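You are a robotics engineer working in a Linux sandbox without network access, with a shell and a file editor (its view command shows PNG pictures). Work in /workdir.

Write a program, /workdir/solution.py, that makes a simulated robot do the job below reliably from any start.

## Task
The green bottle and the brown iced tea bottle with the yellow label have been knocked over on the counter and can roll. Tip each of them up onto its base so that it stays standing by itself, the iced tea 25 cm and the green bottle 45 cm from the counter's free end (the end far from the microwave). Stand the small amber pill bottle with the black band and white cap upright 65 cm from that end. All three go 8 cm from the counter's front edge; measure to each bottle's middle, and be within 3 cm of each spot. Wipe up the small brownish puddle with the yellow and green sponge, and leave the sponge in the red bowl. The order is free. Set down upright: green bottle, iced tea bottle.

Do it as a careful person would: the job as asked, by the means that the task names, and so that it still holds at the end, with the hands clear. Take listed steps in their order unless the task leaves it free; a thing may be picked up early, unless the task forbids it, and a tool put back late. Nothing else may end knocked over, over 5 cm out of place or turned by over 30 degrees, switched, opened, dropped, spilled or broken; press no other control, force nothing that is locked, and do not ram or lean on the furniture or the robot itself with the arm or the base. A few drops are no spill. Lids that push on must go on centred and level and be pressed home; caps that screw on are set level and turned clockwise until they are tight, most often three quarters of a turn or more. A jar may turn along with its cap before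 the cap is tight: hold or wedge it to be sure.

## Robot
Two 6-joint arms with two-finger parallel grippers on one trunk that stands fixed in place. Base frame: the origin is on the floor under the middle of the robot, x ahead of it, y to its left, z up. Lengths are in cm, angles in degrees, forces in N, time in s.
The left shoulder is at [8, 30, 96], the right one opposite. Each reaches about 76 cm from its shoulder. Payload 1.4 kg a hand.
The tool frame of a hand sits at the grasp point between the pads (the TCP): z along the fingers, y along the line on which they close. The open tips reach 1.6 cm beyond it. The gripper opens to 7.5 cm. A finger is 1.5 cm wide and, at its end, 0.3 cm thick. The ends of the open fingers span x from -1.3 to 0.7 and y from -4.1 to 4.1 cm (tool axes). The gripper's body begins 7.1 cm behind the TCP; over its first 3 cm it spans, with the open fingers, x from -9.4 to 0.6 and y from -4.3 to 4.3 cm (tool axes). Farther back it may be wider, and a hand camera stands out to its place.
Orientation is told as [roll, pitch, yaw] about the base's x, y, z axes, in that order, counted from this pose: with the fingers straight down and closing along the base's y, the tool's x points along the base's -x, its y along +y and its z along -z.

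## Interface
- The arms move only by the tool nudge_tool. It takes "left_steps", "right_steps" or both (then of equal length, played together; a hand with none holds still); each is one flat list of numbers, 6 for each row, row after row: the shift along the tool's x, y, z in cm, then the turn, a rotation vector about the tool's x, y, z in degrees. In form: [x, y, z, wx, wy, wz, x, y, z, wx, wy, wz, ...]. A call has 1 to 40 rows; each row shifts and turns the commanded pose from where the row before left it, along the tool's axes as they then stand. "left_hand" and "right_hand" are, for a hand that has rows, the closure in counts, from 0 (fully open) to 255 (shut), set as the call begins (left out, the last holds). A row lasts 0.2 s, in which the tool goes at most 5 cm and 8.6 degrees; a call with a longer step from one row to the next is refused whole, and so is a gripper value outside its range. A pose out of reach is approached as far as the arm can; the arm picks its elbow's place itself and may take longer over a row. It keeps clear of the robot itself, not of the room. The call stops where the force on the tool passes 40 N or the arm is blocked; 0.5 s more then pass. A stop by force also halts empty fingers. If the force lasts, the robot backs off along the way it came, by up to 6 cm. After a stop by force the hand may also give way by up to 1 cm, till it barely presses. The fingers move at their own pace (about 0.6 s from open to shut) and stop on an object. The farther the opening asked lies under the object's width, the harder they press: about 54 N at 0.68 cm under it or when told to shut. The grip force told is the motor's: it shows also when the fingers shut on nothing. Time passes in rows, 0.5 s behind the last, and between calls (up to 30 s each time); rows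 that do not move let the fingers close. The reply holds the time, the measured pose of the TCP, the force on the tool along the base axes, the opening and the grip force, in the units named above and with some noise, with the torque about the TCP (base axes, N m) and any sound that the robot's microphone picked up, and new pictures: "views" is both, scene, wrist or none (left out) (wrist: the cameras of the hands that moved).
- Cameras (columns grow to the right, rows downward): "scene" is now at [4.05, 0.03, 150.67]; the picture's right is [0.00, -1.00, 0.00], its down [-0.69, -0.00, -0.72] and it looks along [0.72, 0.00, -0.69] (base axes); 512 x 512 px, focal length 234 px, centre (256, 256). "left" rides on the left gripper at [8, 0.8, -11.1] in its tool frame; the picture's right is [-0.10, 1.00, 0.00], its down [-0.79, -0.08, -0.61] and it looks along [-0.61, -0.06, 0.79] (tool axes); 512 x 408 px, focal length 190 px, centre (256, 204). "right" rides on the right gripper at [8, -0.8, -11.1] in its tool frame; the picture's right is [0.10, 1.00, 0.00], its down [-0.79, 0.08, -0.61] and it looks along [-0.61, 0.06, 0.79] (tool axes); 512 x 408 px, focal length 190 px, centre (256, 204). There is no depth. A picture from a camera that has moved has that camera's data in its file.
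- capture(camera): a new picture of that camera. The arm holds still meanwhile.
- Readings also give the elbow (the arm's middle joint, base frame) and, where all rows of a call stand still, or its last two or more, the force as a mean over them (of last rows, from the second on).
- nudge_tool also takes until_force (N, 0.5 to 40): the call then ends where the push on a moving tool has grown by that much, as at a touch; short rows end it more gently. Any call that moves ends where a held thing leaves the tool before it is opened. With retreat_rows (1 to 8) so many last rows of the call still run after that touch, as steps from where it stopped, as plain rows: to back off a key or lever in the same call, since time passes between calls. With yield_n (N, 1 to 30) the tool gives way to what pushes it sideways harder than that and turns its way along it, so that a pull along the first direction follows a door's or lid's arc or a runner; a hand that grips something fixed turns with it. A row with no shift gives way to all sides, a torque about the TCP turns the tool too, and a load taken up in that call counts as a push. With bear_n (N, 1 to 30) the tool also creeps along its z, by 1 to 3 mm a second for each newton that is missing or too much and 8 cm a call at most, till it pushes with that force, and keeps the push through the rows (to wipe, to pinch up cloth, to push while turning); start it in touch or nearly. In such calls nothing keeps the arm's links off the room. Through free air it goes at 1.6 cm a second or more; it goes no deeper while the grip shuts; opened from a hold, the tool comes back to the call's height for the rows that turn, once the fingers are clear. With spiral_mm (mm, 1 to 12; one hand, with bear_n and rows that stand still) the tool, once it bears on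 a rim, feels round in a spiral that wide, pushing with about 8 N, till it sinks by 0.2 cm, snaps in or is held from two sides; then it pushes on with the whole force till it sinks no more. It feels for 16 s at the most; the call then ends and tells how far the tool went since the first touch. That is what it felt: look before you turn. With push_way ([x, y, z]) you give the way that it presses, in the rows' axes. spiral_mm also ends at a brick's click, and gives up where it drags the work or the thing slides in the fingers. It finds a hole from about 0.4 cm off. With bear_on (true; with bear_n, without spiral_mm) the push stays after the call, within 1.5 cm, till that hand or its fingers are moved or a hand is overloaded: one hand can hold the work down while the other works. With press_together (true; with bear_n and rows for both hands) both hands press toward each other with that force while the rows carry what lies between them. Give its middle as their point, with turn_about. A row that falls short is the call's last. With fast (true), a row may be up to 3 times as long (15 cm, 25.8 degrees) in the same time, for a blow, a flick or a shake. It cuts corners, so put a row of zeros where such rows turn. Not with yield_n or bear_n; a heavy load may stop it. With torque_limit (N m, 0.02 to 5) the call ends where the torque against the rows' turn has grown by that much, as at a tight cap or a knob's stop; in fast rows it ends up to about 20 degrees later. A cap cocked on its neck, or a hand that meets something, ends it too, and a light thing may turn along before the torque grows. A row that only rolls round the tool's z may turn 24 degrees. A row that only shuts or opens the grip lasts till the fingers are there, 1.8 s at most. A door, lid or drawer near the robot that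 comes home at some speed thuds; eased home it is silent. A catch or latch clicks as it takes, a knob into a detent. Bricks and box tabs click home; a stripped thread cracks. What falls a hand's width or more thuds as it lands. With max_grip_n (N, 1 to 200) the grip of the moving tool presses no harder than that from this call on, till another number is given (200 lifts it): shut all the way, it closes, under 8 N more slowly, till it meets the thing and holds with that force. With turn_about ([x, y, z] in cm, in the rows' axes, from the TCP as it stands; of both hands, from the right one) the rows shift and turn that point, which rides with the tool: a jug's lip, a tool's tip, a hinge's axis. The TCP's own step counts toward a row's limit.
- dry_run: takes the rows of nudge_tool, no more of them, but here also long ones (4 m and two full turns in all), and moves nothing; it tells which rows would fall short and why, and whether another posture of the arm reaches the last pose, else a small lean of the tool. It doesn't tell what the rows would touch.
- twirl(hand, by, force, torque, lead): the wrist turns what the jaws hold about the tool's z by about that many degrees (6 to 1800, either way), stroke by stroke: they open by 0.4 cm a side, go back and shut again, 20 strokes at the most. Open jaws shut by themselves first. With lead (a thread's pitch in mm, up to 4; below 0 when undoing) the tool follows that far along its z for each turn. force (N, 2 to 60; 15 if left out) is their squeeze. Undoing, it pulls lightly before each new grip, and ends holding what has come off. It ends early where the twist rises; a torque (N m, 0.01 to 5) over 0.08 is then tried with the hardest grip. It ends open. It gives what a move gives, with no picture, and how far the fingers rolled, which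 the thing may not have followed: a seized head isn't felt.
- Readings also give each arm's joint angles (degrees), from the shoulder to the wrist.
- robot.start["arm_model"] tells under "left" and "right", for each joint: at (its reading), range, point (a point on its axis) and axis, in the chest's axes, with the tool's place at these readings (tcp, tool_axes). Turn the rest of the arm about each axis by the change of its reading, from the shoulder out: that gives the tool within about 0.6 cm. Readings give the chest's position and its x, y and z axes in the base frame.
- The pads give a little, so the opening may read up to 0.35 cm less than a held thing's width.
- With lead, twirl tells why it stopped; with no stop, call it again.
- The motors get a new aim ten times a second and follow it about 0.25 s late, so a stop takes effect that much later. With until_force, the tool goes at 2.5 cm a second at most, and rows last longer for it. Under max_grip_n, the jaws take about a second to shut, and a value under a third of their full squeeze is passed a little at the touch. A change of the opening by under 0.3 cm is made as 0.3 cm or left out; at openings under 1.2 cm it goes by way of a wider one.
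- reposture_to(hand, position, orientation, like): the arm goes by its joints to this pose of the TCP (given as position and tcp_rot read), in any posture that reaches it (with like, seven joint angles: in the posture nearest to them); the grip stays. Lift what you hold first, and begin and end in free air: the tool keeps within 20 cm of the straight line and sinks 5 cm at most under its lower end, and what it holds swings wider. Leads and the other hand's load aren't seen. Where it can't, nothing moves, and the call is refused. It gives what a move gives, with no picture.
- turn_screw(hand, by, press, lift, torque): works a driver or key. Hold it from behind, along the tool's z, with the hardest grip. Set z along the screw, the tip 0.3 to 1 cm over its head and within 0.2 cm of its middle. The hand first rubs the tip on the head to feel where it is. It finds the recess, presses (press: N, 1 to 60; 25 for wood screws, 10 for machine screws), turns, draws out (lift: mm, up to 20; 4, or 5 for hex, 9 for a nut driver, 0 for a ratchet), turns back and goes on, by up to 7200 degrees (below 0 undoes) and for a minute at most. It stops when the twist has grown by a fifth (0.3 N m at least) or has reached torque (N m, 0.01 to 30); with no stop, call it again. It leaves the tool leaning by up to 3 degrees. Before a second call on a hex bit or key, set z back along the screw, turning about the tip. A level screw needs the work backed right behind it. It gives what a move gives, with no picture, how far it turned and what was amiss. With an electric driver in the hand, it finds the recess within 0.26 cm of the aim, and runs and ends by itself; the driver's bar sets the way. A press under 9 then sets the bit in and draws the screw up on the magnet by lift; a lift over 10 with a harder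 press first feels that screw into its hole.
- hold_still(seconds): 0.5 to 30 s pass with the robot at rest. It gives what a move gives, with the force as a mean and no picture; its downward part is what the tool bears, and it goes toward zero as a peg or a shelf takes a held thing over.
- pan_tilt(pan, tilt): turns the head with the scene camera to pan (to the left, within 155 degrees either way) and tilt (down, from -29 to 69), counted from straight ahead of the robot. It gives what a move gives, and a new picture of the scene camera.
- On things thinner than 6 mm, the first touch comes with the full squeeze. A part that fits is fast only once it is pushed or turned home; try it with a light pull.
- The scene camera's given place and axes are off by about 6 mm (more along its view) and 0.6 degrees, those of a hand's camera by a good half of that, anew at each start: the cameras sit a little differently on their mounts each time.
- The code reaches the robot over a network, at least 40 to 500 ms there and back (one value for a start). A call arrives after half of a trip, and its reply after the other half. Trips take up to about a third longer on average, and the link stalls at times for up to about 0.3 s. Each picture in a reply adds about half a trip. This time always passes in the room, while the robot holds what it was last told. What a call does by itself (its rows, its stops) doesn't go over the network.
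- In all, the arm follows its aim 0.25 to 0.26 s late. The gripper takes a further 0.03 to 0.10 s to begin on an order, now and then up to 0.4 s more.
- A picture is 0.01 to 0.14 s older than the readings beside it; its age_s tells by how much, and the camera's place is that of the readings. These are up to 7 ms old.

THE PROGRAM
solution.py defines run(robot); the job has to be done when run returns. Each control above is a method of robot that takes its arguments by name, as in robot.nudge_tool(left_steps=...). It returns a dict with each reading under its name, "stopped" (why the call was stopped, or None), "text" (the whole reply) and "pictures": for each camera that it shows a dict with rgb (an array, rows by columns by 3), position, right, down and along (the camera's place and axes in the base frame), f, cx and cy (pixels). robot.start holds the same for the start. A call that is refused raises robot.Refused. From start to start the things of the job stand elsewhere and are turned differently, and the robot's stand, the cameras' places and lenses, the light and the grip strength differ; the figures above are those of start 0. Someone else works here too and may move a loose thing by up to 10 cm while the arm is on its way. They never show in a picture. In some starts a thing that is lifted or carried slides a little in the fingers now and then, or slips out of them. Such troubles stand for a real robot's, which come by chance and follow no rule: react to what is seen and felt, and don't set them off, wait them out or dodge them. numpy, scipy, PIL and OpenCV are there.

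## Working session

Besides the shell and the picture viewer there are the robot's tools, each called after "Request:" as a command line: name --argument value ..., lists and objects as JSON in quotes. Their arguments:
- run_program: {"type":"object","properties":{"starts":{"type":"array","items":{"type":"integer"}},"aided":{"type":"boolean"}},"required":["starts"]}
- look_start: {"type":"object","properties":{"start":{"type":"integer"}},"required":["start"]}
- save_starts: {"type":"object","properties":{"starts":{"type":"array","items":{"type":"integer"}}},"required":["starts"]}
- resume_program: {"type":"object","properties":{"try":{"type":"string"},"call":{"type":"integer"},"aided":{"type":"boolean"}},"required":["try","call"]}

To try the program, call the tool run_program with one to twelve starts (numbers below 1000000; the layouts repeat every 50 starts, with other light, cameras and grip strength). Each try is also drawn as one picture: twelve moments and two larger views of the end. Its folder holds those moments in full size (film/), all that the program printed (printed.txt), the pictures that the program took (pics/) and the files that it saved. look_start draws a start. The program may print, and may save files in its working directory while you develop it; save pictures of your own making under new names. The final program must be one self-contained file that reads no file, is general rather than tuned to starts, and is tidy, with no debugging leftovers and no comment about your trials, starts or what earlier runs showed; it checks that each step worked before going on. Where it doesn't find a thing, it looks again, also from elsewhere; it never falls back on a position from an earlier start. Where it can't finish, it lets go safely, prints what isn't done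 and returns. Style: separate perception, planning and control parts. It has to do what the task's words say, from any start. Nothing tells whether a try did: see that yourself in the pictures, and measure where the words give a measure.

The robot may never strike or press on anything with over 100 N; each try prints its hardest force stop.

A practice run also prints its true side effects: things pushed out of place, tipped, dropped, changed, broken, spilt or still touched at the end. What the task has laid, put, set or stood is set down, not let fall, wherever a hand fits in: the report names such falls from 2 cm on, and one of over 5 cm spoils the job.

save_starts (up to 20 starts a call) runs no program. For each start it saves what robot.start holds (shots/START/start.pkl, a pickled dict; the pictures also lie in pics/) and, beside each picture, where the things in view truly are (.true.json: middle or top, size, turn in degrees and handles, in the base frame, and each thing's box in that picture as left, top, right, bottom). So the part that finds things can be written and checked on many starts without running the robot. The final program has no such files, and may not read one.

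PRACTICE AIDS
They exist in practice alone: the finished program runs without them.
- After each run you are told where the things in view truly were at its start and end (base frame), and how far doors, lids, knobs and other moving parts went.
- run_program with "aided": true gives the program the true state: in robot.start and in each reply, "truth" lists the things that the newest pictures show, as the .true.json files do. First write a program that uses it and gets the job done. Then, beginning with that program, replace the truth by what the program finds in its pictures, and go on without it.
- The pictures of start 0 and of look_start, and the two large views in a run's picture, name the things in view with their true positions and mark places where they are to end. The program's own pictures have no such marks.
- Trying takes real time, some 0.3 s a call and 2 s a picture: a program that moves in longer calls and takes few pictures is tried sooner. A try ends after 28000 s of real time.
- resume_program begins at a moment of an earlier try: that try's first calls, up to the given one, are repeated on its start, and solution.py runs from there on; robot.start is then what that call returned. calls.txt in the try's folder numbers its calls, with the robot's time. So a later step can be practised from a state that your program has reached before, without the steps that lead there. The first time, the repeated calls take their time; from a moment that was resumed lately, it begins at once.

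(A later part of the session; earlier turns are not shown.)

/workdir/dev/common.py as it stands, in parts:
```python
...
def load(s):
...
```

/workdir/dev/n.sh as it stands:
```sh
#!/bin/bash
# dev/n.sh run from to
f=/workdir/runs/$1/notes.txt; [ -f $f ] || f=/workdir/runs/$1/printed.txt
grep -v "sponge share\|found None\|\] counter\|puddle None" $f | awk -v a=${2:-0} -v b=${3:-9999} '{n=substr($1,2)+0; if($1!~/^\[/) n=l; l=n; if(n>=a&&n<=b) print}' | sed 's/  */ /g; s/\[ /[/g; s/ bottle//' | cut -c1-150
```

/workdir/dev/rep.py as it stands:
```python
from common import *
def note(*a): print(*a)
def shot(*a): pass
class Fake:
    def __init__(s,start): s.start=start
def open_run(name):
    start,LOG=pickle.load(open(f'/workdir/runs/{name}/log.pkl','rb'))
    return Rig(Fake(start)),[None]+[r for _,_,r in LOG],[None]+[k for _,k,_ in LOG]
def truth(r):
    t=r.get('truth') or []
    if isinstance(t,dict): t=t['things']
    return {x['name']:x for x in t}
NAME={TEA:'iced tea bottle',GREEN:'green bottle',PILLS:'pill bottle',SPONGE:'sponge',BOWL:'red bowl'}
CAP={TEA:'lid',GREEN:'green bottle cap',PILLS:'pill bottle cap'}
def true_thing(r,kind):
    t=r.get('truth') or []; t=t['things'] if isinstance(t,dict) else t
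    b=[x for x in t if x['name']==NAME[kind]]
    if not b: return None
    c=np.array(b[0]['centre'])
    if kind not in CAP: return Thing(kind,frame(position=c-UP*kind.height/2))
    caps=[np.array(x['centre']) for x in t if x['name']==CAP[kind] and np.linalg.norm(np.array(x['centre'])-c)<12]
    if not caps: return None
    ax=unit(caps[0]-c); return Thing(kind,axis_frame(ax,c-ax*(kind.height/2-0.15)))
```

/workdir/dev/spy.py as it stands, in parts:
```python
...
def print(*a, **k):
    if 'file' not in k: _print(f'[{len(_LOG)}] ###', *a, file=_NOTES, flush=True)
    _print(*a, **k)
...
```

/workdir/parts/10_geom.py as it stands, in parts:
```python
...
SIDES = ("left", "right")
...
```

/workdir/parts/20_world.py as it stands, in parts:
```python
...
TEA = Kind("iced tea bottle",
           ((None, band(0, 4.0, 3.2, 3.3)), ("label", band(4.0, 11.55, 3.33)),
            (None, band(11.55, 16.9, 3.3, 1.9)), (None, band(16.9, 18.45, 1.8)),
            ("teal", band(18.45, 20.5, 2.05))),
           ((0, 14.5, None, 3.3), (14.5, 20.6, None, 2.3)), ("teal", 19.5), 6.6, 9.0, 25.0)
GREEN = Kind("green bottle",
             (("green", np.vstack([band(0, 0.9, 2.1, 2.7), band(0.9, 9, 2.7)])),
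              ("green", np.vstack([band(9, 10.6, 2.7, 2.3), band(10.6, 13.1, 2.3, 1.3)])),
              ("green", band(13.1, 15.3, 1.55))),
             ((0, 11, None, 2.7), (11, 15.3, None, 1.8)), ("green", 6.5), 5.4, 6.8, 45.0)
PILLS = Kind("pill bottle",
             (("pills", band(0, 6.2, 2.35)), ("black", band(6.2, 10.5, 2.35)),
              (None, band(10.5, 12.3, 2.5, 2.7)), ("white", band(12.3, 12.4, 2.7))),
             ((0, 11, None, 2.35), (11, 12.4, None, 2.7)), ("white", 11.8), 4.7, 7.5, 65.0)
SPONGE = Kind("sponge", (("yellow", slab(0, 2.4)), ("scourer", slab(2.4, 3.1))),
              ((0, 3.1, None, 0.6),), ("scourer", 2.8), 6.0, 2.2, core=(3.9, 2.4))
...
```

View /workdir/view/a.png

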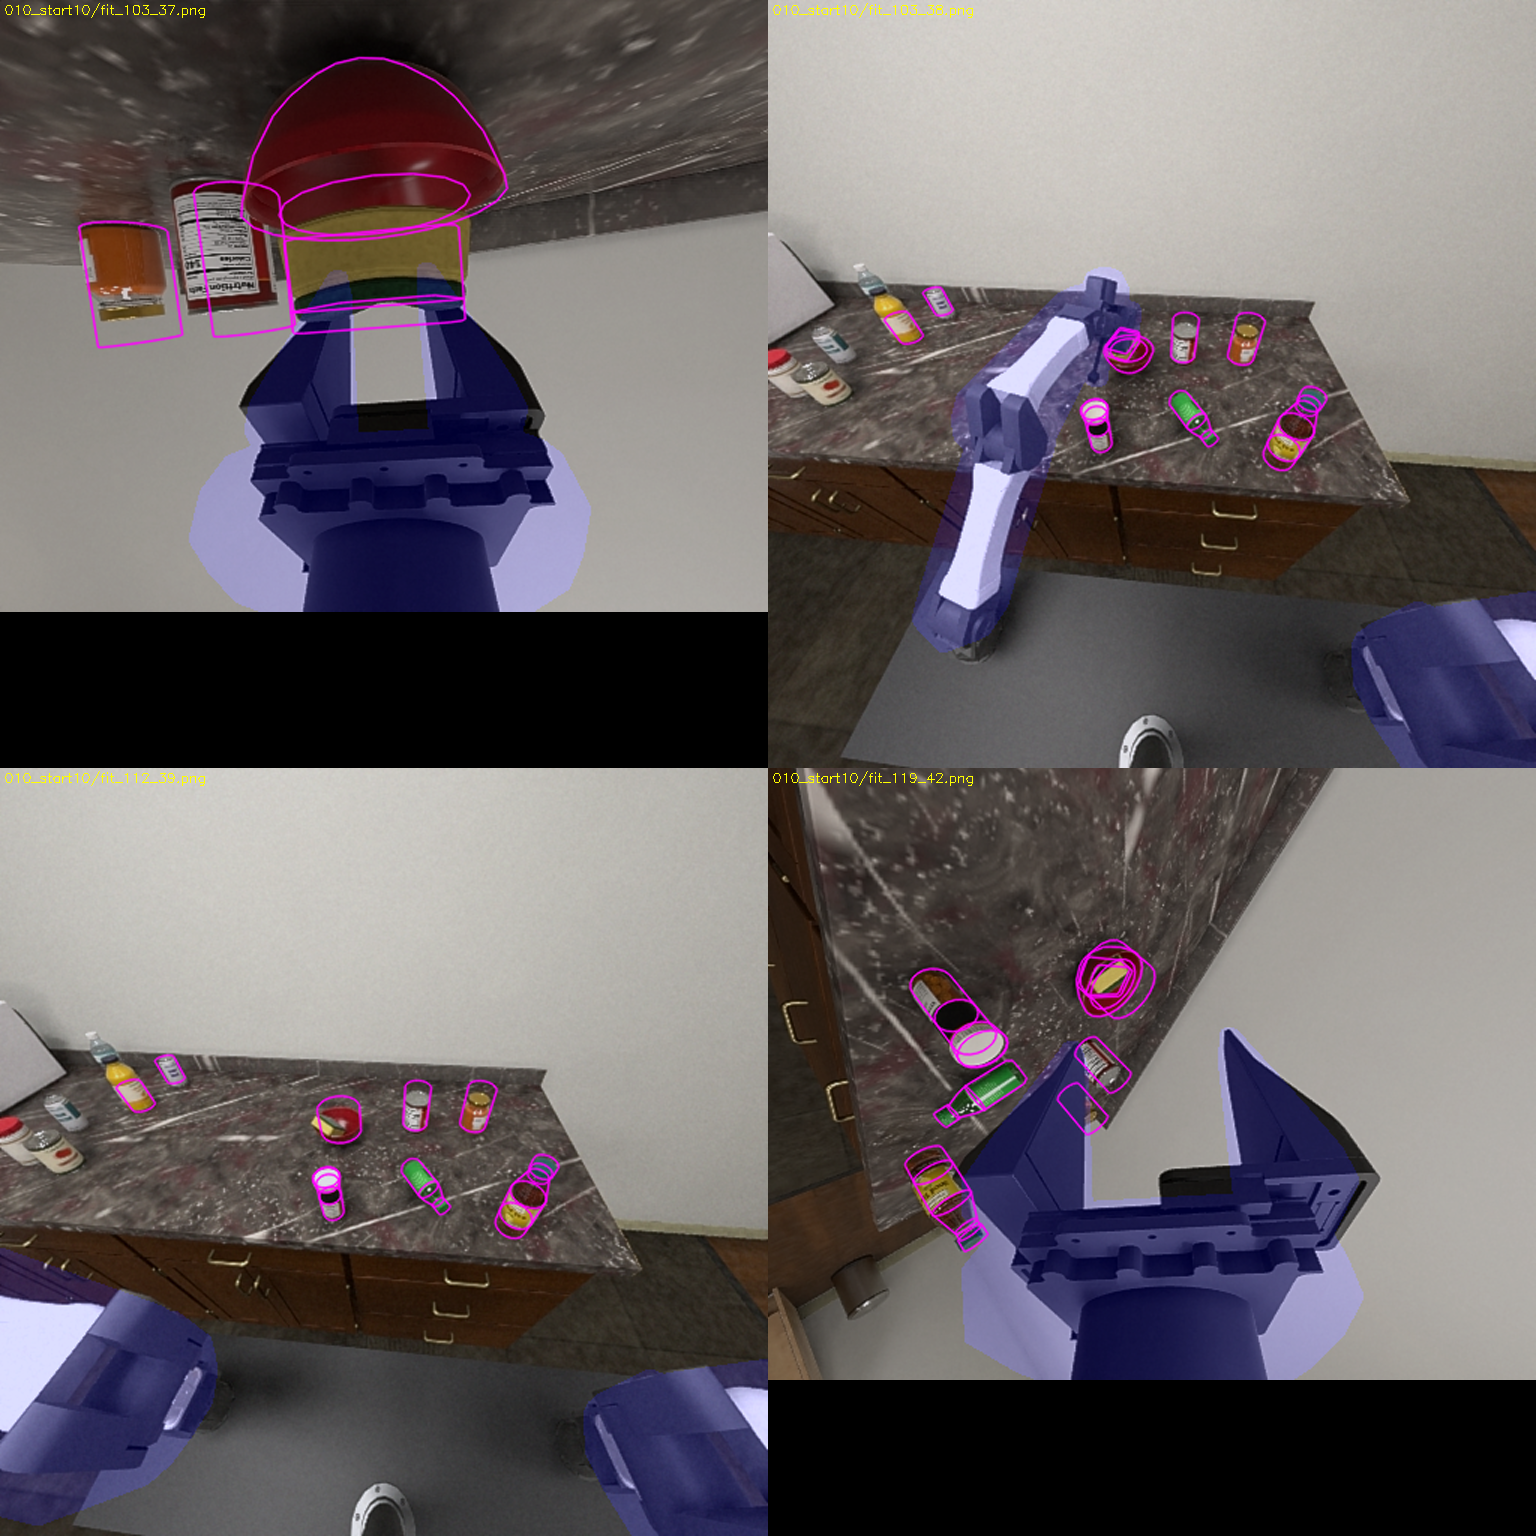

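```bash
cd /workdir && export OMP_NUM_THREADS=1 && grep -h "grasp sponge\|gripped" runs/010_start*/printed.txt | grep -A1 "grasp sponge" | grep -v "^--" | cut -c1-120; dev/n.sh 010_start21 0 150
```

```text
[63] grasp sponge left 1.79 [41.19 34.49 94.7 ] [ 0.33 -0.55 -0.77]
[71] gripped 3.72 [-0.   -0.04  0.07]
[92] grasp sponge left 1.79 [38.57 43.92 94.7 ] [ 0.75 -0.33 -0.57]
[98] gripped 4.22 [ 0.14  0.02 -0.05]
[94] grasp sponge left 1.21 [41.62 41.04 94.7 ] [ 0.4  -0.51 -0.77]
[103] gripped 2.77 [0.29 0.03 0.52]
[108] grasp sponge left 1.29 [39.64 42.64 94.7 ] [ 0.44 -0.47 -0.77]
[115] gripped 2.65 [ 0.16  0.25 -0.36]
[156] grasp sponge left 1.83 [36.23 56.01 94.7 ] [ 0.32  0.63 -0.71]
[163] gripped 3.97 [ 0.17  0.16 -0.04]
[191] grasp sponge left 0.46 [36.94 49.64 94.7 ] [ 0.96  0.1  -0.26]
[198] gripped 3.26 [0.07 0.1  0.15]
[71] grasp sponge left 1.36 [44.48 18.47 94.7 ] [ 0.07 -0.7  -0.71]
[79] gripped 2.72 [ 0.12 -0.13  0.46]
[84] grasp sponge left 1.59 [44.34 21.17 94.7 ] [ 0.46  0.53 -0.71]
[93] gripped 4.04 [ 0.33 -0.08 -0.  ]
[119] grasp sponge left 0.66 [43.66 40.12 94.7 ] [ 0.62  0.18 -0.77]
[126] gripped 3.98 [ 0.25 -0.05  0.07]
[80] grasp sponge left 1.89 [36.95  9.27 94.7 ] [ 0.65 -0.27 -0.71]
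[89] gripped 3.53 [ 0.27 -0.19  0.21]
[115] grasp sponge right 0.29 [37.77 10.58 94.7 ] [ 0.95  0.29 -0.09]
[123] gripped 4.79 [0.06 0.01 0.14]
[140] grasp sponge right 0.34 [ 63.43 -18.88  94.7 ] [ 0.47  0.53 -0.71]
[148] gripped 3.19 [0.21 0.02 0.34]
[75] grasp sponge left 1.77 [41.26 38.13 94.7 ] [ 0.14  0.69 -0.71]
[82] gripped 4.15 [ 0.14  0.08 -0.07]
[107] grasp sponge left 0.10 [41.34 49.64 94.7 ] [ 0.93  0.1  -0.34]
[116] gripped 2.66 [0.38 0.11 0.61]
[122] grasp sponge left 0.10 [40.98 49.53 94.7 ] [ 0.91  0.23 -0.34]
[131] gripped 0.82 [-0.6   0.15 -0.92]
[4] found sponge 0.89 [14.18 85.47 1.55] [0. 0. 1.]
[4] found green 0.87 [21.15 46.1 2.7 ] [-1. -0.02 0. ]
[4] found iced tea 0.82 [10.73 27.47 3.3 ] [-1. -0.03 0. ]
[4] found pill 0.77 [24.49 74.21 6.2 ] [0. 0. 1.]
[4] found red bowl 0.72 [42.13 83.98 2.95] [0. 0. 1.]
[4] puddle [58.44 25.44 89.42 0. ]
[4] grasp green left 1.94 [49.43 1.65 94.87] [0.57 0.01 -0.82]
[6] look left [37.8 38.3 46.6 66.4 111.6 33.4] [1.43 6.12]
[6] again green [0.93 0.9 ]
[6] moved green [0.27 -0.03 -0.11] 0.69
[13] gripped 5.23 [0.04 0.13 -0.36]
[16] look left [36.2 37.8 56.4 55.2 110.5 34.8] [0.13 0.15]
[16] in hand 1 [0.96 0.08] [0.69 4.54] [48.1 2.42 97.67] [-0.99 0.04 0.1 ]
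[16] carry 0.87 [35.53 0.42 99.14] [-0.27 -0.73 -0.62]
[18] look left [22.2 21.8 91.8 59.3 42.2 101.5] [1.09 1.89]
[18] in hand 1 [0.96 0.88] [1.03 4.09] [36.24 1.59 101.6 ] [-0. -0.13 0.99]
[18] carry 0.78 [35.61 -0.12 99.13] [-0.27 -0.78 -0.57]
[23] down [-0.12 -0.32 -0.19] 5.23
[24] look left [23.5 21.8 102. 43.6 33.4 103.3] [0.38 0.58]
[24] in hand 1 [0.95 0.83] [0.34 2.58] [35.33 0.45 99.91] [-0.01 -0.01 1. ]
[28] found sponge 0.89 [14.18 85.46 1.55] [0. 0. 1.]
[28] found green 0.86 [8.2 44.85 7.65] [0. 0. 1.]
[28] found iced tea 0.81 [10.71 27.45 3.3 ] [-1. -0.03 0. ]
[28] found pill 0.77 [24.51 74.2 6.2 ] [0. 0. 1.]
[28] found red bowl 0.72 [42.14 83.99 2.95] [0. 0. 1.]
[28] puddle [57.67 25.46 89.38 0. ]
[28] grasp iced tea right 1.76 [39.27 -16.89 95.44] [0.42 0.01 -0.91]
[30] look right [23.6 4.5 88.9 62.4 99.4 19.5] [0.98 4.68]
[30] again iced tea [0.8 0.86]
[30] moved iced tea [0.23 -0. -0.1 ] 0.24
[34] gripped 6.36 [-0.09 0.06 -0.13]
[37] look right [21.3 11.6 90.4 63.4 97.3 17.4] [0.43 0.4 ]
[37] in hand 1 [0.67 0.6 ] [0.79 2.83] [37.06 -17.29 98.52] [-1. -0.05 0.03]
[37] carry 0.31 [35.62 -19.75 101.63] [0.8 -0.46 -0.38]
[40] look right [50.6 -7.3 132.2 31.7 154.1 -117.7] [1.27 2.33]
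[40] in hand 1 [0.63 0.68] [2.64 11.01] [34.4 -17.98 106.3 ] [-0.16 0.06 0.98]
[40] carry 0.17 [35.41 -19.7 99.55] [0.68 -0.49 -0.55]
[42] look right [48.2 -1.8 120.3 55.5 147.5 -99.8] [0.49 0.57]
[42] in hand 1 [0.74 0.64] [0.58 2.68] [34.23 -19.41 106.32] [-0.07 0.02 1. ]
[42] carry 0.69 [35.39 -19.74 99.04] [0.66 -0.48 -0.59]
[48] down [0.3 0. 2.26] 6.36
[49] look right [46.6 -0.8 121.9 49.9 146.3 -103.5] [0.32 1.16]
[49] in hand 1 [0.83 0.64] [0.63 1.37] [34.89 -18.77 105.72] [-0.08 0.03 1. ]
[54] found sponge 0.89 [14.18 85.46 1.55] [0. 0. 1.]
[54] found green 0.88 [8.22 44.84 7.65] [0. 0. 1.]
[54] found iced tea 0.79 [6.53 26.34 10.3 ] [0. 0. 1.]
[54] found pill 0.77 [24.55 74.24 6.2 ] [0. 0. 1.]
[54] found red bowl 0.72 [42.13 83.99 2.95] [0. 0. 1.]
[54] puddle [58.44 25.46 89.41 0. ]
[54] grasp pill left 1.99 [52.07 30.05 99.77] [0.39 0.72 -0.57]
[56] look left [29.4 30.7 74.1 73.7 142.5 -84.4] [0.39 2.24]
[56] again pill [0.69 0. ]
[56] moved pill [-0.2 0.09 -0.27] 0.00
[60] gripped 4.49 [-0.11 0.06 -0.11]
[62] look left [20.1 30. 81.4 56.6 145. -98.3] [0.47 0.51]
[62] in hand 1 [0.57 0. ] [0.64 2.64] [52.13 29.72 100.85] [0.02 -0.05 1. ]
[62] carry 0.97 [35.07 21.04 99.48] [0.66 0.45 -0.6 ]
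[64] look left [47.2 -8.1 122.8 51.1 142.9 -97.3] [0.54 0.42]
[64] in hand 1 [0.66 0.01] [0.16 0.62] [35.9 21.02 102.4 ] [-0.01 0.01 1. ]
[64] carry 0.95 [35.06 21.12 99.46] [0.66 0.46 -0.6 ]
[68] down [0.17 -0.12 -0.34] 4.49
[69] look left [49. -4.9 130.4 41.6 144.7 -95.3] [0.21 0.11]
[69] in hand 1 [0.65 0. ] [0.17 0.86] [35.62 20.53 98.52] [-0.04 0.01 1. ]
[73] found green 0.89 [8.22 44.84 7.65] [0. 0. 1.]
[73] found sponge 0.88 [14.19 85.47 1.55] [0. 0. 1.]
[73] found pill 0.79 [8.57 64.52 6.2 ] [0. 0. 1.]
[73] found iced tea 0.79 [6.51 26.36 10.3 ] [0. 0. 1.]
[73] found red bowl 0.78 [41.97 83.89 2.95] [0. 0. 1.]
[73] puddle [58.11 25.44 89.4 0. ]
[73] grasp iced tea right 1.85 [33.99 -18.03 101.43] [0.98 -0.03 -0.17]
[75] look right [59.8 -46.8 145.1 17.4 149.8 18.8] None
[75] again iced tea [0.45 0.75]
[75] moved iced tea [-0.02 -0.13 -0.32] 0.00
[78] gripped 6.55 [-0.02 0.25 0.08]
[82] look right [36.8 -38.9 141.1 13.7 122.5 7.4] None
[82] in hand 1 [0.17 0.76] [2.4 5.18] [33.73 -18.9 104.56] [0.04 0.06 1. ]
[82] carry 0.97 [34.03 -19.19 102.31] [0.97 -0.01 -0.26]
[84] look right [35.4 -37.4 139.2 12.9 124.2 9.8] None
[84] in hand 1 [0.12 0.76] [0.01 0.04] [34.69 -19.51 105.68] [0.01 0.01 1. ]
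[84] carry 0.97 [34.03 -19.19 102.31] [0.97 -0.01 -0.26]
[89] down [0.45 0.19 -0.9 ] 6.55
[90] look right [35.4 -35.4 149.5 -2.6 125.1 9.8] None
[90] in hand 1 [0.03 0.69] [0. 0.] [35.51 -19.21 101.93] [-0.03 -0.02 1. ]
[94] found sponge 0.89 [14.18 85.45 1.55] [0. 0. 1.]
[94] found green 0.88 [8.22 44.84 7.65] [0. 0. 1.]
[94] found pill 0.79 [8.62 64.53 6.2 ] [0. 0. 1.]
[94] found iced tea 0.78 [6.45 24.72 10.3 ] [0. 0. 1.]
[94] found red bowl 0.78 [42. 83.93 2.95] [0. 0. 1.]
[94] puddle [57.11 25.41 89.43 0. ]
[94] grasp sponge left 1.21 [41.62 41.04 94.7 ] [0.4 -0.51 -0.77]
[96] look left [-30.1 14.1 78.5 75.5 51.2 -75.1] [1.97 1.06]
[96] again sponge [0.93 0.87]
[96] moved sponge [-0.18 0.08 0.09] 0.00
[103] gripped 2.77 [0.29 0.03 0.52]
Starting over with the sponge: the sponge has slipped from the fingers
[108] found sponge 0.89 [13.55 85.59 1.55] [0. 0. 1.]
[108] found green 0.88 [8.21 44.84 7.65] [0. 0. 1.]
[108] found pill 0.80 [8.56 64.51 6.2 ] [0. 0. 1.]
[108] found red bowl 0.79 [41.95 83.89 2.95] [0. 0. 1.]
[108] found iced tea 0.78 [6.46 24.71 10.3 ] [0. 0. 1.]
[108] puddle [60.67 25.22 89.35 0. ]
[108] grasp sponge left 1.29 [39.64 42.64 94.7 ] [0.44 -0.47 -0.77]
[110] look left [-36.4 12.9 82.4 74.4 51.7 -76.6] [0.19 0.23]
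[110] again sponge [0.89 0.89]
[110] moved sponge [-0.23 0. 0.13] 0.00
[115] gripped 2.65 [0.16 0.25 -0.36]
[117] look left [-33.1 12.9 94.9 60.1 52.3 -72.9] [0.08 0.42]
[117] carry 0.79 [50.02 38.67 94.7 ] [0.52 0.38 -0.77]
[119] look left [-8.2 11.8 97.7 30.4 107.3 24.3] [1.08 1.26]
[119] carry 0.79 [50.02 38.67 94.7 ] [0.52 0.38 -0.77]
[125] down [0.55 0.07 -0.46] 2.65
[126] reply: stopped in row 20 (left hand): the force on the tool passed its limit at 40 N (the readings are from after the stop); the commanded pose 
Starting over with the sponge: the left arm was stopped: stopped in row 20 (left hand): the force on the tool passed its limit at 40 N (the readings a
[126] carry 0.95 [47.39 30.54 94.7 ] [0.64 0. -0.77]
[128] look left [-3.3 5.2 106.9 25.3 88.9 1.3] [0.05 0.82]
[128] carry 0.95 [47.39 30.54 94.7 ] [0.64 0. -0.77]
[133] down [0.7 -0.08 -0.49] 2.65
[137] found green 0.88 [8.21 44.84 7.65] [0. 0. 1.]
[137] found pill 0.79 [8.59 64.54 6.2 ] [0. 0. 1.]
[137] found iced tea 0.78 [6.46 24.72 10.3 ] [0. 0. 1.]
[137] found red bowl 0.78 [41.99 83.91 2.95] [0. 0. 1.]
[137] found sponge 0.30 [10.48 44.9 1.55] [0. 0. 1.]
[137] found sponge 0.11 [23.43 75.55 1.55] [0. 0. 1.]
[137] puddle [54.11 26.4 76.48 0. ]
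[139] found sponge 0.05 [23.27 74.83 1.55] [0. 0. 1.]
[139] found sponge 0.05 [23.27 74.83 1.55] [0. 0. 1.]
[139] puddle [54.11 26.4 76.48 0. ]
[141] puddle [54.11 26.4 76.48 0. ]
[143] look left [0.5 -4.5 53.8 80.5 91. -59.3] [0.53 0.57]
[144] puddle [54.11 26.4 76.48 0. ]
[146] look right [-0.1 -5.2 55.2 79.6 89.9 -59.8] [1.02 0.84]
[147] puddle [54.11 26.4 76.48 0. ]
Not done: the puddle is not wiped up, and the sponge is not put away
```

```bash
cd /workdir && export OMP_NUM_THREADS=1 && sed -n '42,52p;96,106p;110,136p' runs/010_start21/calls_full.txt | cut -c1-200; cat > /tmp/a.py <<'E'
import sys; sys.path.insert(0,'/workdir/dev')
from rep import *
rig,R,K=open_run('010_start21')
for i in range(42,53):
    t=true_thing(R[i],TEA); print(i,t and (t.middle,t.axis))
for i in list(range(100,106))+list(range(113,137)):
    t=truth(R[i]).get('sponge'); print(i,t and {k:v for k,v in t.items() if k not in('name','box')})
E
python3 /tmp/a.py | cut -c1-260
```

```text
[42] nudge_tool {'right_steps': 1, 'views': 'both'} t=123.8 p=[36.62, -20.32, 103.42] F=[-2.0, -2.6, -5.9] w=6.36 g=41.5 stop=None | ''
[43] nudge_tool {'right_steps': 4} t=126.7 p=[37.08, -20.28, 102.73] F=[-1.9, -0.1, -3.9] w=6.36 g=41.5 stop=None | ''
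[44] nudge_tool {'right_steps': 4} t=128.2 p=[37.77, -20.07, 102.23] F=[-1.6, 1.2, 0.9] w=6.36 g=40.8 stop=None | ''
[45] nudge_tool {'right_steps': 4} t=129.8 p=[37.65, -20.24, 102.21] F=[-1.3, 1.6, 2.1] w=6.36 g=42.0 stop=None | ''
[46] nudge_tool {'right_steps': 4} t=131.4 p=[37.63, -20.24, 102.18] F=[-1.4, 2.0, 7.4] w=6.36 g=41.3 stop=None | ''
[47] nudge_tool {'right_steps': 4} t=133.0 p=[37.54, -20.2, 102.11] F=[-0.6, 1.2, 8.8] w=6.36 g=41.7 stop=None | ''
[48] nudge_tool {'right_steps': 6, 'bear_n': 4, 'push_way': [-0.838703314887286, 0.028310547373700427, 0.543852243265098]} t=135.0 p=[37.52, -20.24, 102.12] F=[-1.7, -0.9, 3.7] w=6.36 g=41.3 stop=None
[49] nudge_tool {'right_steps': 1, 'views': 'both'} t=136.0 p=[37.52, -20.24, 102.13] F=[-1.7, -0.8, 3.3] w=6.36 g=41.2 stop=None | ''
[50] nudge_tool {'right_steps': 5, 'max_grip_n': 200, 'right_hand': 0} t=139.1 p=[37.1, -20.35, 100.37] F=[0.4, 0.6, 1.6] w=7.49 g=0.1 stop=None | ''
[51] nudge_tool {'right_steps': 9} t=141.6 p=[31.42, -16.26, 103.9] F=[-0.7, -5.7, -2.2] w=7.49 g=0.1 stop=None | ''
[52] nudge_tool {'right_steps': 40} t=151.1 p=[12.8, -57.59, 119.38] F=[-0.4, 1.8, -3.8] w=7.49 g=0.0 stop=None | ''
[96] nudge_tool {'left_steps': 1, 'views': 'both'} t=275.5 p=[41.41, 42.32, 103.73] F=[-3.5, -2.3, -2.7] w=7.49 g=0.0 stop=None | ''
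[97] nudge_tool {'left_steps': 4} t=278.9 p=[41.97, 42.62, 102.54] F=[-3.1, -2.9, -2.4] w=7.49 g=0.1 stop=None | ''
[98] nudge_tool {'left_steps': 9} t=281.7 p=[42.77, 41.19, 95.66] F=[3.0, 6.7, 6.0] w=7.49 g=0.1 stop=None | ''
[99] nudge_tool {'left_steps': 1} t=282.7 p=[42.73, 41.03, 95.28] F=[-3.3, 0.1, 4.7] w=7.49 g=0.0 stop=None | ''
[100] nudge_tool {'left_steps': 1} t=283.7 p=[42.78, 41.19, 95.23] F=[-3.3, -0.1, 6.3] w=7.49 g=0.1 stop=None | ''
[101] nudge_tool {'left_steps': 1} t=284.7 p=[42.93, 41.32, 95.33] F=[-0.1, 0.8, 7.9] w=7.49 g=0.1 stop=None | ''
[102] nudge_tool {'left_steps': 1} t=285.6 p=[42.98, 41.41, 95.24] F=[-3.4, -0.2, 7.9] w=7.49 g=0.1 stop=None | ''
[103] nudge_tool {'left_steps': 5, 'max_grip_n': 12, 'left_hand': 255} t=291.4 p=[43.25, 41.55, 95.55] F=[-3.6, 0.2, 9.6] w=2.77 g=7.5 stop=None | ''
[104] nudge_tool {'left_steps': 5} t=293.2 p=[43.63, 42.22, 97.03] F=[-6.2, -5.8, -1.8] w=1.87 g=6.1 stop=None | ''
[105] nudge_tool {'left_steps': 5, 'max_grip_n': 200, 'left_hand': 0} t=295.4 p=[44.53, 42.8, 97.34] F=[2.1, 0.3, 2.9] w=7.45 g=0.0 stop=None | ''
[106] nudge_tool {'left_steps': 10} t=298.2 p=[40.98, 45.74, 104.29] F=[-1.2, -1.8, -1.0] w=7.45 g=0.0 stop=None | ''
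[110] nudge_tool {'left_steps': 1, 'views': 'both'} t=317.1 p=[39.07, 45.78, 102.54] F=[-2.6, -2.4, -3.2] w=7.45 g=0.1 stop=None | ''
[111] nudge_tool {'left_steps': 1} t=319.9 p=[39.17, 45.29, 102.56] F=[-3.0, -1.5, -1.6] w=7.45 g=0.1 stop=None | ''
[112] nudge_tool {'left_steps': 9} t=322.4 p=[40.14, 43.73, 95.35] F=[0.0, 1.3, 3.0] w=7.45 g=0.0 stop=None | ''
[113] nudge_tool {'left_steps': 1} t=323.4 p=[40.28, 43.66, 94.9] F=[1.5, 5.5, 4.3] w=7.45 g=0.3 stop=None | ''
[114] nudge_tool {'left_steps': 1} t=324.4 p=[40.25, 44.01, 94.85] F=[0.2, -0.1, 0.7] w=7.45 g=0.0 stop=None | ''
[115] nudge_tool {'left_steps': 5, 'max_grip_n': 12, 'left_hand': 255} t=329.4 p=[40.4, 44.28, 94.66] F=[0.8, 0.1, 0.2] w=2.65 g=7.8 stop=None | ''
[116] nudge_tool {'left_steps': 5} t=331.1 p=[40.41, 44.23, 97.04] F=[-1.8, -1.7, -2.4] w=2.65 g=7.5 stop=None | ''
[117] nudge_tool {'left_steps': 1, 'views': 'both'} t=332.1 p=[40.41, 44.25, 97.05] F=[-0.5, -0.4, -1.2] w=2.65 g=7.7 stop=None | ''
[118] nudge_tool {'left_steps': 27} t=339.0 p=[49.85, 39.56, 98.53] F=[2.0, 0.7, 2.0] w=2.65 g=7.9 stop=None | ''
[119] nudge_tool {'left_steps': 1, 'views': 'both'} t=340.0 p=[49.84, 39.58, 98.52] F=[2.5, 1.3, 1.5] w=2.65 g=8.2 stop=None | ''
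[120] nudge_tool {'left_steps': 1} t=341.8 p=[50.11, 39.74, 98.32] F=[-5.5, -0.4, -2.0] w=2.65 g=7.1 stop=None | ''
[121] nudge_tool {'left_steps': 1} t=342.8 p=[50.63, 39.84, 98.74] F=[-8.8, -0.5, -2.5] w=2.65 g=7.6 stop=None | ''
[122] nudge_tool {'left_steps': 4} t=344.4 p=[50.62, 39.8, 97.08] F=[0.2, -0.2, 2.2] w=2.65 g=7.7 stop=None | ''
[123] nudge_tool {'left_steps': 1} t=345.3 p=[50.34, 39.78, 96.34] F=[0.3, 0.0, 2.1] w=2.65 g=7.3 stop=None | ''
[124] nudge_tool {'left_steps': 6, 'bear_n': 4, 'push_way': [0.6426112727474038, 0.0007715280340088682, 0.766191984350172]} t=347.3 p=[50.73, 39.79, 95.22] F=[0.4, 0.4, 2.8] w=2.65 g=6.9 stop=None | '
[125] nudge_tool {'left_steps': 6, 'bear_n': 4, 'push_way': [0.6538839464906038, 0.008016155335728534, 0.7565523946003385]} t=349.3 p=[50.98, 39.84, 95.09] F=[-2.3, 0.2, 3.7] w=2.65 g=7.5 stop=None | 
[126] nudge_tool {'left_steps': 34, 'bear_n': 4, 'push_way': [0.6661500427282915, 0.012208977482470445, 0.7457178162293885]} t=353.9 p=[52.05, 43.09, 95.27] F=[-0.8, -1.1, 1.8] w=2.65 g=8.2 stop=stopp
[127] nudge_tool {'left_steps': 12} t=357.2 p=[48.35, 32.0, 98.02] F=[7.1, 1.1, 1.2] w=2.65 g=7.3 stop=None | ''
[128] nudge_tool {'left_steps': 1, 'views': 'both'} t=358.2 p=[48.35, 32.0, 98.0] F=[3.7, 0.8, -0.2] w=2.65 g=7.9 stop=None | ''
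[129] nudge_tool {'left_steps': 1} t=359.9 p=[48.17, 31.76, 98.64] F=[4.6, 0.8, 1.6] w=2.65 g=7.5 stop=None | ''
[130] nudge_tool {'left_steps': 4} t=361.5 p=[48.06, 31.63, 97.05] F=[1.2, 0.0, 2.3] w=2.65 g=7.4 stop=None | ''
[131] nudge_tool {'left_steps': 1} t=362.5 p=[48.17, 31.71, 96.57] F=[-1.5, -1.0, 1.2] w=2.65 g=7.8 stop=None | ''
[132] nudge_tool {'left_steps': 6, 'bear_n': 4, 'push_way': [0.64240826090102, -4.623486320171224e-05, 0.7663625931557885]} t=364.4 p=[48.56, 31.65, 95.26] F=[-0.3, -0.1, 2.0] w=2.65 g=7.9 stop=None |
[133] nudge_tool {'left_steps': 6, 'bear_n': 4, 'push_way': [0.6530176191549729, -0.0010478441495170448, 0.757341990844169]} t=366.4 p=[48.95, 31.65, 95.09] F=[-0.9, -0.1, 4.3] w=2.65 g=7.5 stop=None 
[134] nudge_tool {'left_steps': 5, 'max_grip_n': 200, 'left_hand': 0} t=368.4 p=[48.89, 31.01, 95.13] F=[-0.5, -2.1, 6.5] w=7.49 g=0.0 stop=None | ''
[135] nudge_tool {'left_steps': 9} t=371.0 p=[47.03, 31.21, 100.47] F=[0.5, -0.6, -2.5] w=7.49 g=0.1 stop=None | ''
[136] nudge_tool {'left_steps': 24} t=376.5 p=[10.8, 58.72, 120.05] F=[0.9, -0.4, -3.0] w=7.49 g=0.1 stop=None | ''
42 (array([ 35.51, -19.82, 104.15]), array([ 0.09, -0.1 ,  0.99]))
43 (array([ 36.12, -19.72, 103.45]), array([ 0.16, -0.11,  0.98]))
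44 (array([ 36.72, -19.52, 103.05]), array([ 0.13, -0.12,  0.98]))
45 (array([ 36.62, -19.62, 103.05]), array([ 0.1 , -0.13,  0.99]))
46 (array([ 36.62, -19.62, 103.05]), array([ 0.1 , -0.11,  0.99]))
47 (array([ 36.61, -19.52, 103.05]), array([ 0.09, -0.11,  0.99]))
48 (array([ 36.61, -19.62, 103.05]), array([ 0.09, -0.1 ,  0.99]))
49 (array([ 36.61, -19.62, 103.05]), array([ 0.09, -0.1 ,  0.99]))
50 (array([ 35.5 , -18.5 , 102.75]), array([0., 0., 1.]))
51 (array([ 34.4 , -18.2 , 102.75]), array([0., 0., 1.]))
52 None
100 {'centre': [41.5, 40.5, 95.0], 'corners': [[42.1, 45.9, 96.4], [36.5, 42.5, 96.1], [40.7, 35.4, 94.2], [46.6, 38.3, 94.0]], 'top_z': 98.6}
101 {'centre': [41.7, 40.6, 94.9], 'corners': [[42.4, 46.0, 96.0], [36.8, 42.7, 96.1], [40.7, 35.6, 94.3], [46.6, 38.3, 93.7]], 'top_z': 98.3}
102 {'centre': [41.7, 40.7, 94.8], 'corners': [[42.5, 46.1, 95.8], [36.8, 42.8, 96.1], [40.7, 35.7, 94.4], [46.7, 38.3, 93.6]], 'top_z': 98.1}
103 {'centre': [42.4, 41.2, 94.3], 'corners': [[43.3, 46.5, 94.2], [37.6, 44.0, 93.5], [41.3, 36.2, 93.3], [47.0, 38.4, 94.2]], 'top_z': 96.8}
104 {'centre': [42.7, 41.8, 94.6], 'corners': [[43.7, 47.2, 94.8], [37.8, 44.2, 95.3], [42.3, 36.7, 92.9], [47.7, 39.8, 93.8]], 'top_z': 97.4}
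105 {'centre': [42.1, 41.5, 94.2], 'corners': [[42.5, 47.0, 93.1], [37.3, 43.9, 95.5], [41.7, 36.2, 95.3], [47.0, 39.2, 92.9]], 'top_z': 95.9}
113 {'centre': [41.4, 41.3, 94.7], 'corners': [[41.8, 46.8, 94.5], [36.3, 43.3, 95.3], [40.9, 35.9, 95.1], [46.5, 39.1, 94.1]], 'top_z': 97.2}
114 {'centre': [40.6, 40.7, 95.8], 'corners': [[38.7, 45.2, 93.8], [36.3, 43.2, 97.7], [42.5, 36.2, 97.6], [44.8, 38.2, 93.9]], 'top_z': 99.0}
115 {'centre': [42.1, 41.9, 95.8], 'corners': [[40.1, 46.3, 97.8], [37.9, 44.4, 97.7], [44.0, 37.4, 97.6], [46.3, 39.3, 93.9]], 'top_z': 99.0}
116 {'centre': [42.1, 41.9, 98.1], 'corners': [[40.2, 46.3, 100.1], [37.9, 44.4, 100.1], [44.0, 37.4, 96.1], [46.3, 39.3, 100.0]], 'top_z': 101.4}
117 {'centre': [42.1, 41.9, 98.1], 'corners': [[40.2, 46.3, 100.1], [37.9, 44.4, 100.1], [44.0, 37.4, 96.2], [46.3, 39.3, 100.0]], 'top_z': 101.4}
118 {'centre': [51.5, 40.6, 99.0], 'corners': [[54.6, 44.3, 97.1], [46.8, 39.2, 100.9], [48.4, 36.7, 100.9], [56.2, 41.7, 97.0]], 'top_z': 102.2}
119 {'centre': [51.5, 40.6, 99.0], 'corners': [[54.6, 44.3, 97.1], [46.8, 39.2, 100.9], [48.4, 36.7, 100.9], [56.2, 41.7, 97.0]], 'top_z': 102.2}
120 {'centre': [51.7, 40.8, 98.8], 'corners': [[54.8, 44.6, 97.0], [47.0, 39.4, 100.7], [48.7, 36.9, 100.8], [56.4, 42.1, 96.9]], 'top_z': 102.1}
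121 {'centre': [52.2, 40.8, 99.2], 'corners': [[55.3, 44.7, 97.4], [47.5, 39.4, 101.1], [49.2, 37.0, 101.2], [56.9, 42.1, 97.4]], 'top_z': 102.5}
122 {'centre': [52.2, 40.8, 97.6], 'corners': [[55.3, 44.7, 95.8], [47.5, 39.4, 99.5], [49.2, 36.9, 99.5], [56.9, 42.1, 95.7]], 'top_z': 100.9}
123 {'centre': [51.9, 40.8, 96.8], 'corners': [[55.0, 44.6, 95.0], [47.3, 39.4, 98.7], [48.9, 36.9, 98.8], [56.6, 42.1, 94.9]], 'top_z': 100.1}
124 {'centre': [52.3, 40.8, 95.7], 'corners': [[55.4, 44.6, 94.0], [47.6, 39.4, 97.6], [49.3, 36.9, 97.6], [57.0, 42.1, 93.9]], 'top_z': 99.0}
125 {'centre': [52.5, 40.9, 95.7], 'corners': [[55.6, 44.7, 94.0], [47.8, 39.4, 97.4], [49.5, 37.0, 97.5], [57.3, 42.2, 93.9]], 'top_z': 99.0}
126 {'centre': [53.7, 43.8, 95.8], 'corners': [[56.8, 47.5, 97.7], [48.9, 42.5, 97.5], [50.7, 40.0, 93.8], [58.5, 44.9, 94.0]], 'top_z': 99.1}
127 {'centre': [50.4, 32.0, 98.4], 'corners': [[55.2, 33.3, 100.2], [45.8, 33.5, 100.4], [45.7, 30.6, 96.5], [55.0, 30.3, 96.4]], 'top_z': 101.7}
128 {'centre': [50.4, 32.0, 98.4], 'corners': [[55.1, 33.3, 100.2], [45.8, 33.5, 100.4], [45.7, 30.6, 96.5], [55.0, 30.3, 96.4]], 'top_z': 101.7}
129 {'centre': [50.2, 31.7, 99.0], 'corners': [[45.6, 33.3, 101.0], [45.5, 30.4, 101.0], [54.8, 29.9, 97.1], [55.0, 32.9, 97.2]], 'top_z': 102.3}
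130 {'centre': [50.1, 31.5, 97.5], 'corners': [[45.5, 33.2, 99.4], [45.3, 30.2, 99.4], [54.6, 29.7, 95.6], [54.9, 32.7, 95.7]], 'top_z': 100.8}
131 {'centre': [50.2, 31.5, 97.0], 'corners': [[45.7, 33.2, 99.0], [45.5, 30.2, 99.0], [54.8, 29.7, 95.1], [55.0, 32.7, 95.2]], 'top_z': 100.3}
132 {'centre': [50.6, 31.5, 95.8], 'corners': [[46.0, 33.2, 97.6], [45.8, 30.2, 97.7], [55.2, 29.7, 93.9], [55.4, 32.7, 94.0]], 'top_z': 99.0}
133 {'centre': [51.0, 31.5, 95.7], 'corners': [[46.4, 33.2, 97.4], [46.2, 30.2, 97.5], [55.6, 29.7, 93.9], [55.8, 32.7, 94.0]], 'top_z': 99.0}
134 {'centre': [51.0, 31.5, 95.7], 'corners': [[46.5, 33.3, 93.8], [46.3, 30.2, 97.7], [55.6, 29.6, 97.6], [55.8, 32.7, 93.9]], 'top_z': 99.0}
135 {'centre': [51.0, 31.5, 95.7], 'corners': [[46.5, 33.3, 93.8], [46.3, 30.2, 97.7], [55.6, 29.6, 97.6], [55.8, 32.7, 93.9]], 'top_z': 99.0}
136 {'centre': [51.0, 31.5, 95.7], 'corners': [[46.5, 33.3, 93.8], [46.3, 30.2, 97.7], [55.6, 29.6, 97.6], [55.8, 32.7, 93.9]], 'top_z': 99.0}
```

```bash
cd /workdir && export OMP_NUM_THREADS=1 && cat > dev/lat.py <<'E'
import sys; sys.path.insert(0,'/workdir/dev')
from rep import *
for name in sys.argv[1:]:
    rig,R,K=open_run(name)
    for i,k in enumerate(K):
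        if not k or not any(k.get(s+'_hand')==255 for s in SIDES): continue
        s='left' if 'left_hand' in k else 'right'
        kind={45:TEA,40:GREEN,30:PILLS,12:SPONGE}.get(k['max_grip_n'])
        j=max(j for j in range(1,i) if K[j].get('views')=='both')
        def P(n):
            rig.reply=R[n]; return rig.hands[s].read_pose
        def C(n):
            t=truth(R[n]).get(NAME[kind]); return np.array(t['centre']) if t else np.full(3,np.nan)
        y=P(i)[:3,1]
        # true lateral place of the tool's middle = object's after the grip
        off=(C(i)-P(i)[:3,3])@y
        print(name[4:],i,kind.name[:5],s[0],'w%.2f'%R[i][s+'_grip_width'],'lateral of tool vs thing at rest:',' '.join('%5.2f'%((P(n)[:3,3]-C(j))@y+off) for n in range(j,i+1)),'| thing moved',' '.join('%.1f'%np.linalg.norm(C(n)-C(j)) for n in range(j+1,i+1)))
E
python3 dev/lat.py 010_start{3,5,10,21,34,37} 009_start1; python3 -c "
import json
t=[x for x in json.load(open('/workdir/shots/0/pics/000_scene.true.json'))['things'] if x['name']=='sponge'];print(t)"
```

```text
start3 14 green l w5.28 lateral of tool vs thing at rest: -2.52 -0.43 -0.23 -0.24 -0.01  0.08  0.00 | thing moved 0.0 0.0 0.0 0.0 0.0 0.0
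start3 38 iced  r w6.34 lateral of tool vs thing at rest:  0.04  0.07  0.27  0.00 -0.20 -0.10 | thing moved 0.0 0.0 0.0 0.0 0.1
start3 63 iced  l w6.37 lateral of tool vs thing at rest: -0.28 -0.47 -0.62 -0.36 -0.34 -0.09 | thing moved 0.0 0.0 0.0 0.0 0.1
start3 89 iced  l w6.40 lateral of tool vs thing at rest: -1.62 -0.82 -0.49 -0.03 -0.25 -0.01 | thing moved 0.0 0.0 0.0 0.0 0.1
start3 115 iced  l w6.40 lateral of tool vs thing at rest: -1.10 -0.92 -0.69 -0.23 -0.40 -0.23 | thing moved 0.0 0.0 0.0 0.0 0.2
start3 142 pill  l w5.06 lateral of tool vs thing at rest:  0.63 -0.43 -0.38 -0.45 -0.42 -0.01 -0.08 -0.10 | thing moved 0.0 0.0 0.0 0.0 0.0 0.0 0.1
start3 163 spong l w3.97 lateral of tool vs thing at rest:  1.28 -0.40 -0.56 -0.41 -0.35 -0.36 | thing moved 0.0 0.0 0.0 0.0 0.4
start3 198 spong l w3.26 lateral of tool vs thing at rest: -0.29 -0.76 -0.84 -0.03 -0.01  0.07 | thing moved 0.0 0.0 0.0 0.0 0.2
start5 12 green r w5.23 lateral of tool vs thing at rest: -0.23  0.57  0.50  0.54  0.50  0.36  0.10 | thing moved 0.0 0.0 0.0 0.0 0.0 0.1
start5 34 iced  r w6.34 lateral of tool vs thing at rest: -0.88  0.08  0.16  0.15  0.10 | thing moved 0.0 0.0 0.0 0.1
start5 60 pill  l w4.99 lateral of tool vs thing at rest: -0.27 -0.22 -0.15  0.28  0.33  0.29  0.45  0.24  0.30 | thing moved 0.0 0.0 0.0 0.0 0.0 0.0 0.0 0.3
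start5 82 spong l w4.15 lateral of tool vs thing at rest:  0.66  1.08  0.93  0.13  0.50  0.37 | thing moved 0.0 0.0 0.0 0.1 0.4
start5 116 spong l w2.66 lateral of tool vs thing at rest:  0.27 -0.03  0.03  0.12 -0.13 -0.15 -0.15  0.05 | thing moved 0.0 0.0 0.4 0.4 0.7 0.7 0.6
start5 131 spong l w0.82 lateral of tool vs thing at rest: -1.15 -1.27 -1.38 -1.47 -1.50 -1.34 -1.34 -1.01 | thing moved 0.0 0.7 0.7 0.8 2.7 2.7 2.4
start10 12 green r w5.29 lateral of tool vs thing at rest:  0.25  0.64  0.85  0.76  0.70  0.33  0.20 | thing moved 0.0 0.0 0.0 0.0 0.0 0.2
start10 25 iced  r w6.34 lateral of tool vs thing at rest:  0.73  0.49  0.46  0.22  0.10 | thing moved 0.0 0.1 0.1 0.1
start10 48 pill  l w5.09 lateral of tool vs thing at rest: -0.75 -0.13 -0.05  0.20  0.20 | thing moved 0.0 0.0 0.0 0.2
start10 71 spong l w3.72 lateral of tool vs thing at rest:  0.66  0.50  0.39  0.30  0.33  0.23  0.23 | thing moved 0.0 0.0 0.0 0.0 0.0 0.2
start10 98 spong l w4.22 lateral of tool vs thing at rest:  1.05  0.41  0.20  0.19  0.23 | thing moved 0.0 0.0 0.0 0.2
start10 125 green r w5.16 lateral of tool vs thing at rest:  0.22  0.52  0.34  0.32  0.36 | thing moved 0.0 0.0 0.0 0.4
start21 13 green l w5.23 lateral of tool vs thing at rest:  1.09  0.29  0.26  0.22  0.65  0.73  0.72  0.81 | thing moved 0.0 0.0 0.0 0.0 0.0 0.0 0.8
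start21 34 iced  r w6.36 lateral of tool vs thing at rest:  0.49 -0.14 -0.12 -0.12  0.00 | thing moved 0.0 0.0 0.0 0.1
start21 60 pill  l w4.49 lateral of tool vs thing at rest:  0.68  1.04  1.27  0.84  0.76 | thing moved 0.0 0.0 0.0 0.8
start21 78 iced  r w6.55 lateral of tool vs thing at rest:  0.44 -0.03 -0.38 -0.20 | thing moved 0.0 0.0 0.2
start21 103 spong l w2.77 lateral of tool vs thing at rest: -0.35  0.22 -0.42 -0.57 -0.43 -0.23 -0.14  0.17 | thing moved 0.0 1.1 1.4 1.3 1.1 1.0 0.4
start21 115 spong l w2.65 lateral of tool vs thing at rest:  1.30  1.01  0.28  0.31  0.54  0.84 | thing moved 0.0 0.3 0.6 2.0 1.9
start34 11 green r w5.24 lateral of tool vs thing at rest: -0.76  0.55  0.71  0.68  0.27  0.10 | thing moved 0.0 0.0 0.0 0.0 0.1
start34 34 iced  r w6.32 lateral of tool vs thing at rest:  0.01  0.20  0.11  0.07  0.02  0.00 | thing moved 0.0 0.0 0.0 0.0 0.0
start34 57 pill  l w5.00 lateral of tool vs thing at rest:  0.89  0.10 -0.39  0.04 -0.00 | thing moved 0.0 0.0 0.0 0.1
start34 79 spong l w2.72 lateral of tool vs thing at rest: -1.81  0.03 -0.89 -0.74 -0.55 -0.52 -0.29 | thing moved 0.0 1.8 1.8 1.5 1.5 0.9
start34 93 spong l w4.04 lateral of tool vs thing at rest:  0.71  0.18  0.37  0.40  0.01  0.10  0.23  0.13 | thing moved 0.0 0.0 0.0 0.0 0.1 0.1 0.2
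start34 126 spong l w3.98 lateral of tool vs thing at rest:  0.76  0.37  0.36  0.21  0.20  0.14 | thing moved 0.0 0.0 0.0 0.0 0.3
start37 13 green r w5.28 lateral of tool vs thing at rest:  0.01  0.51  0.55  0.66  0.59  0.49  0.50  0.30 | thing moved 0.0 0.0 0.0 0.0 0.0 0.0 0.3
start37 37 iced  r w6.35 lateral of tool vs thing at rest: -0.10 -0.02  0.03  0.23  0.23  0.21  0.10 | thing moved 0.0 0.0 0.0 0.0 0.0 0.1
start37 60 pill  l w4.98 lateral of tool vs thing at rest:  0.61  0.15  0.34  0.23  0.33  0.20 | thing moved 0.0 0.0 0.0 0.0 0.2
start37 89 spong l w3.53 lateral of tool vs thing at rest: -0.34  0.53  0.72  0.83  0.74  0.43  0.49  0.43 | thing moved 0.0 0.0 0.0 0.0 0.0 0.0 0.5
start37 123 spong r w4.79 lateral of tool vs thing at rest:  0.71  0.31 -0.03 -0.51 -0.12 -0.13 | thing moved 0.0 0.0 0.0 0.0 0.2
start37 148 spong r w3.19 lateral of tool vs thing at rest:  0.18  0.17  0.01 -0.04  0.11  0.26  0.06 | thing moved 0.0 0.0 0.0 0.0 0.0 0.4
start37 169 pill  l w5.02 lateral of tool vs thing at rest: -0.00  0.26  0.57  0.69  0.32  0.20 | thing moved 0.0 0.0 0.0 0.0 0.2
start37 196 pill  l w5.02 lateral of tool vs thing at rest: -0.43  0.41  0.52  0.81  0.50  0.30 | thing moved 0.0 0.0 0.0 0.0 0.3
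start37 218 pill  l w5.02 lateral of tool vs thing at rest: -0.36  0.37  0.57  0.53  0.93  0.39  0.20 | thing moved 0.0 0.0 0.0 0.0 0.0 0.2
start37 257 pill  r w4.52 lateral of tool vs thing at rest: -0.40 -0.11  0.13  0.21  0.08  0.14 | thing moved 0.0 0.0 0.0 0.0 0.1
start1 19 iced  r w6.36 lateral of tool vs thing at rest: -0.05  0.24  0.28  0.16  0.10 | thing moved 0.0 0.0 0.0 0.1
start1 64 spong l w4.17 lateral of tool vs thing at rest: -0.10 -0.13 -0.03 -0.15 | thing moved 0.0 0.0 0.2
start1 102 spong l w3.51 lateral of tool vs thing at rest:  0.56 -0.08  0.08  0.23  0.30 | thing moved 0.0 0.0 0.0 0.4
start1 134 green l w0.00 lateral of tool vs thing at rest: -0.10  0.02  0.30  0.08  0.00 | thing moved 0.0 0.0 0.0 0.0
start1 151 pill  l w4.95 lateral of tool vs thing at rest: -0.09 -0.31 -0.06 -0.10 -0.09 -0.10 | thing moved 0.0 0.0 0.0 0.0 0.1
start1 172 spong l w3.74 lateral of tool vs thing at rest: -0.15 -0.12  0.06  0.06 | thing moved 0.0 0.0 0.2
start1 196 green r w5.30 lateral of tool vs thing at rest: -0.14  0.15  0.57  0.03  0.00 | thing moved 0.0 0.0 0.0 0.0
[{'name': 'sponge', 'centre': [46.7, 53.6, 94.1], 'corners': [[42.4, 56.8, 94.2], [42.1, 50.8, 92.8], [51.0, 50.4, 92.8], [51.3, 56.4, 92.8]], 'top_z': 95.7, 'box': [54, 278, 92, 310]}]
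```

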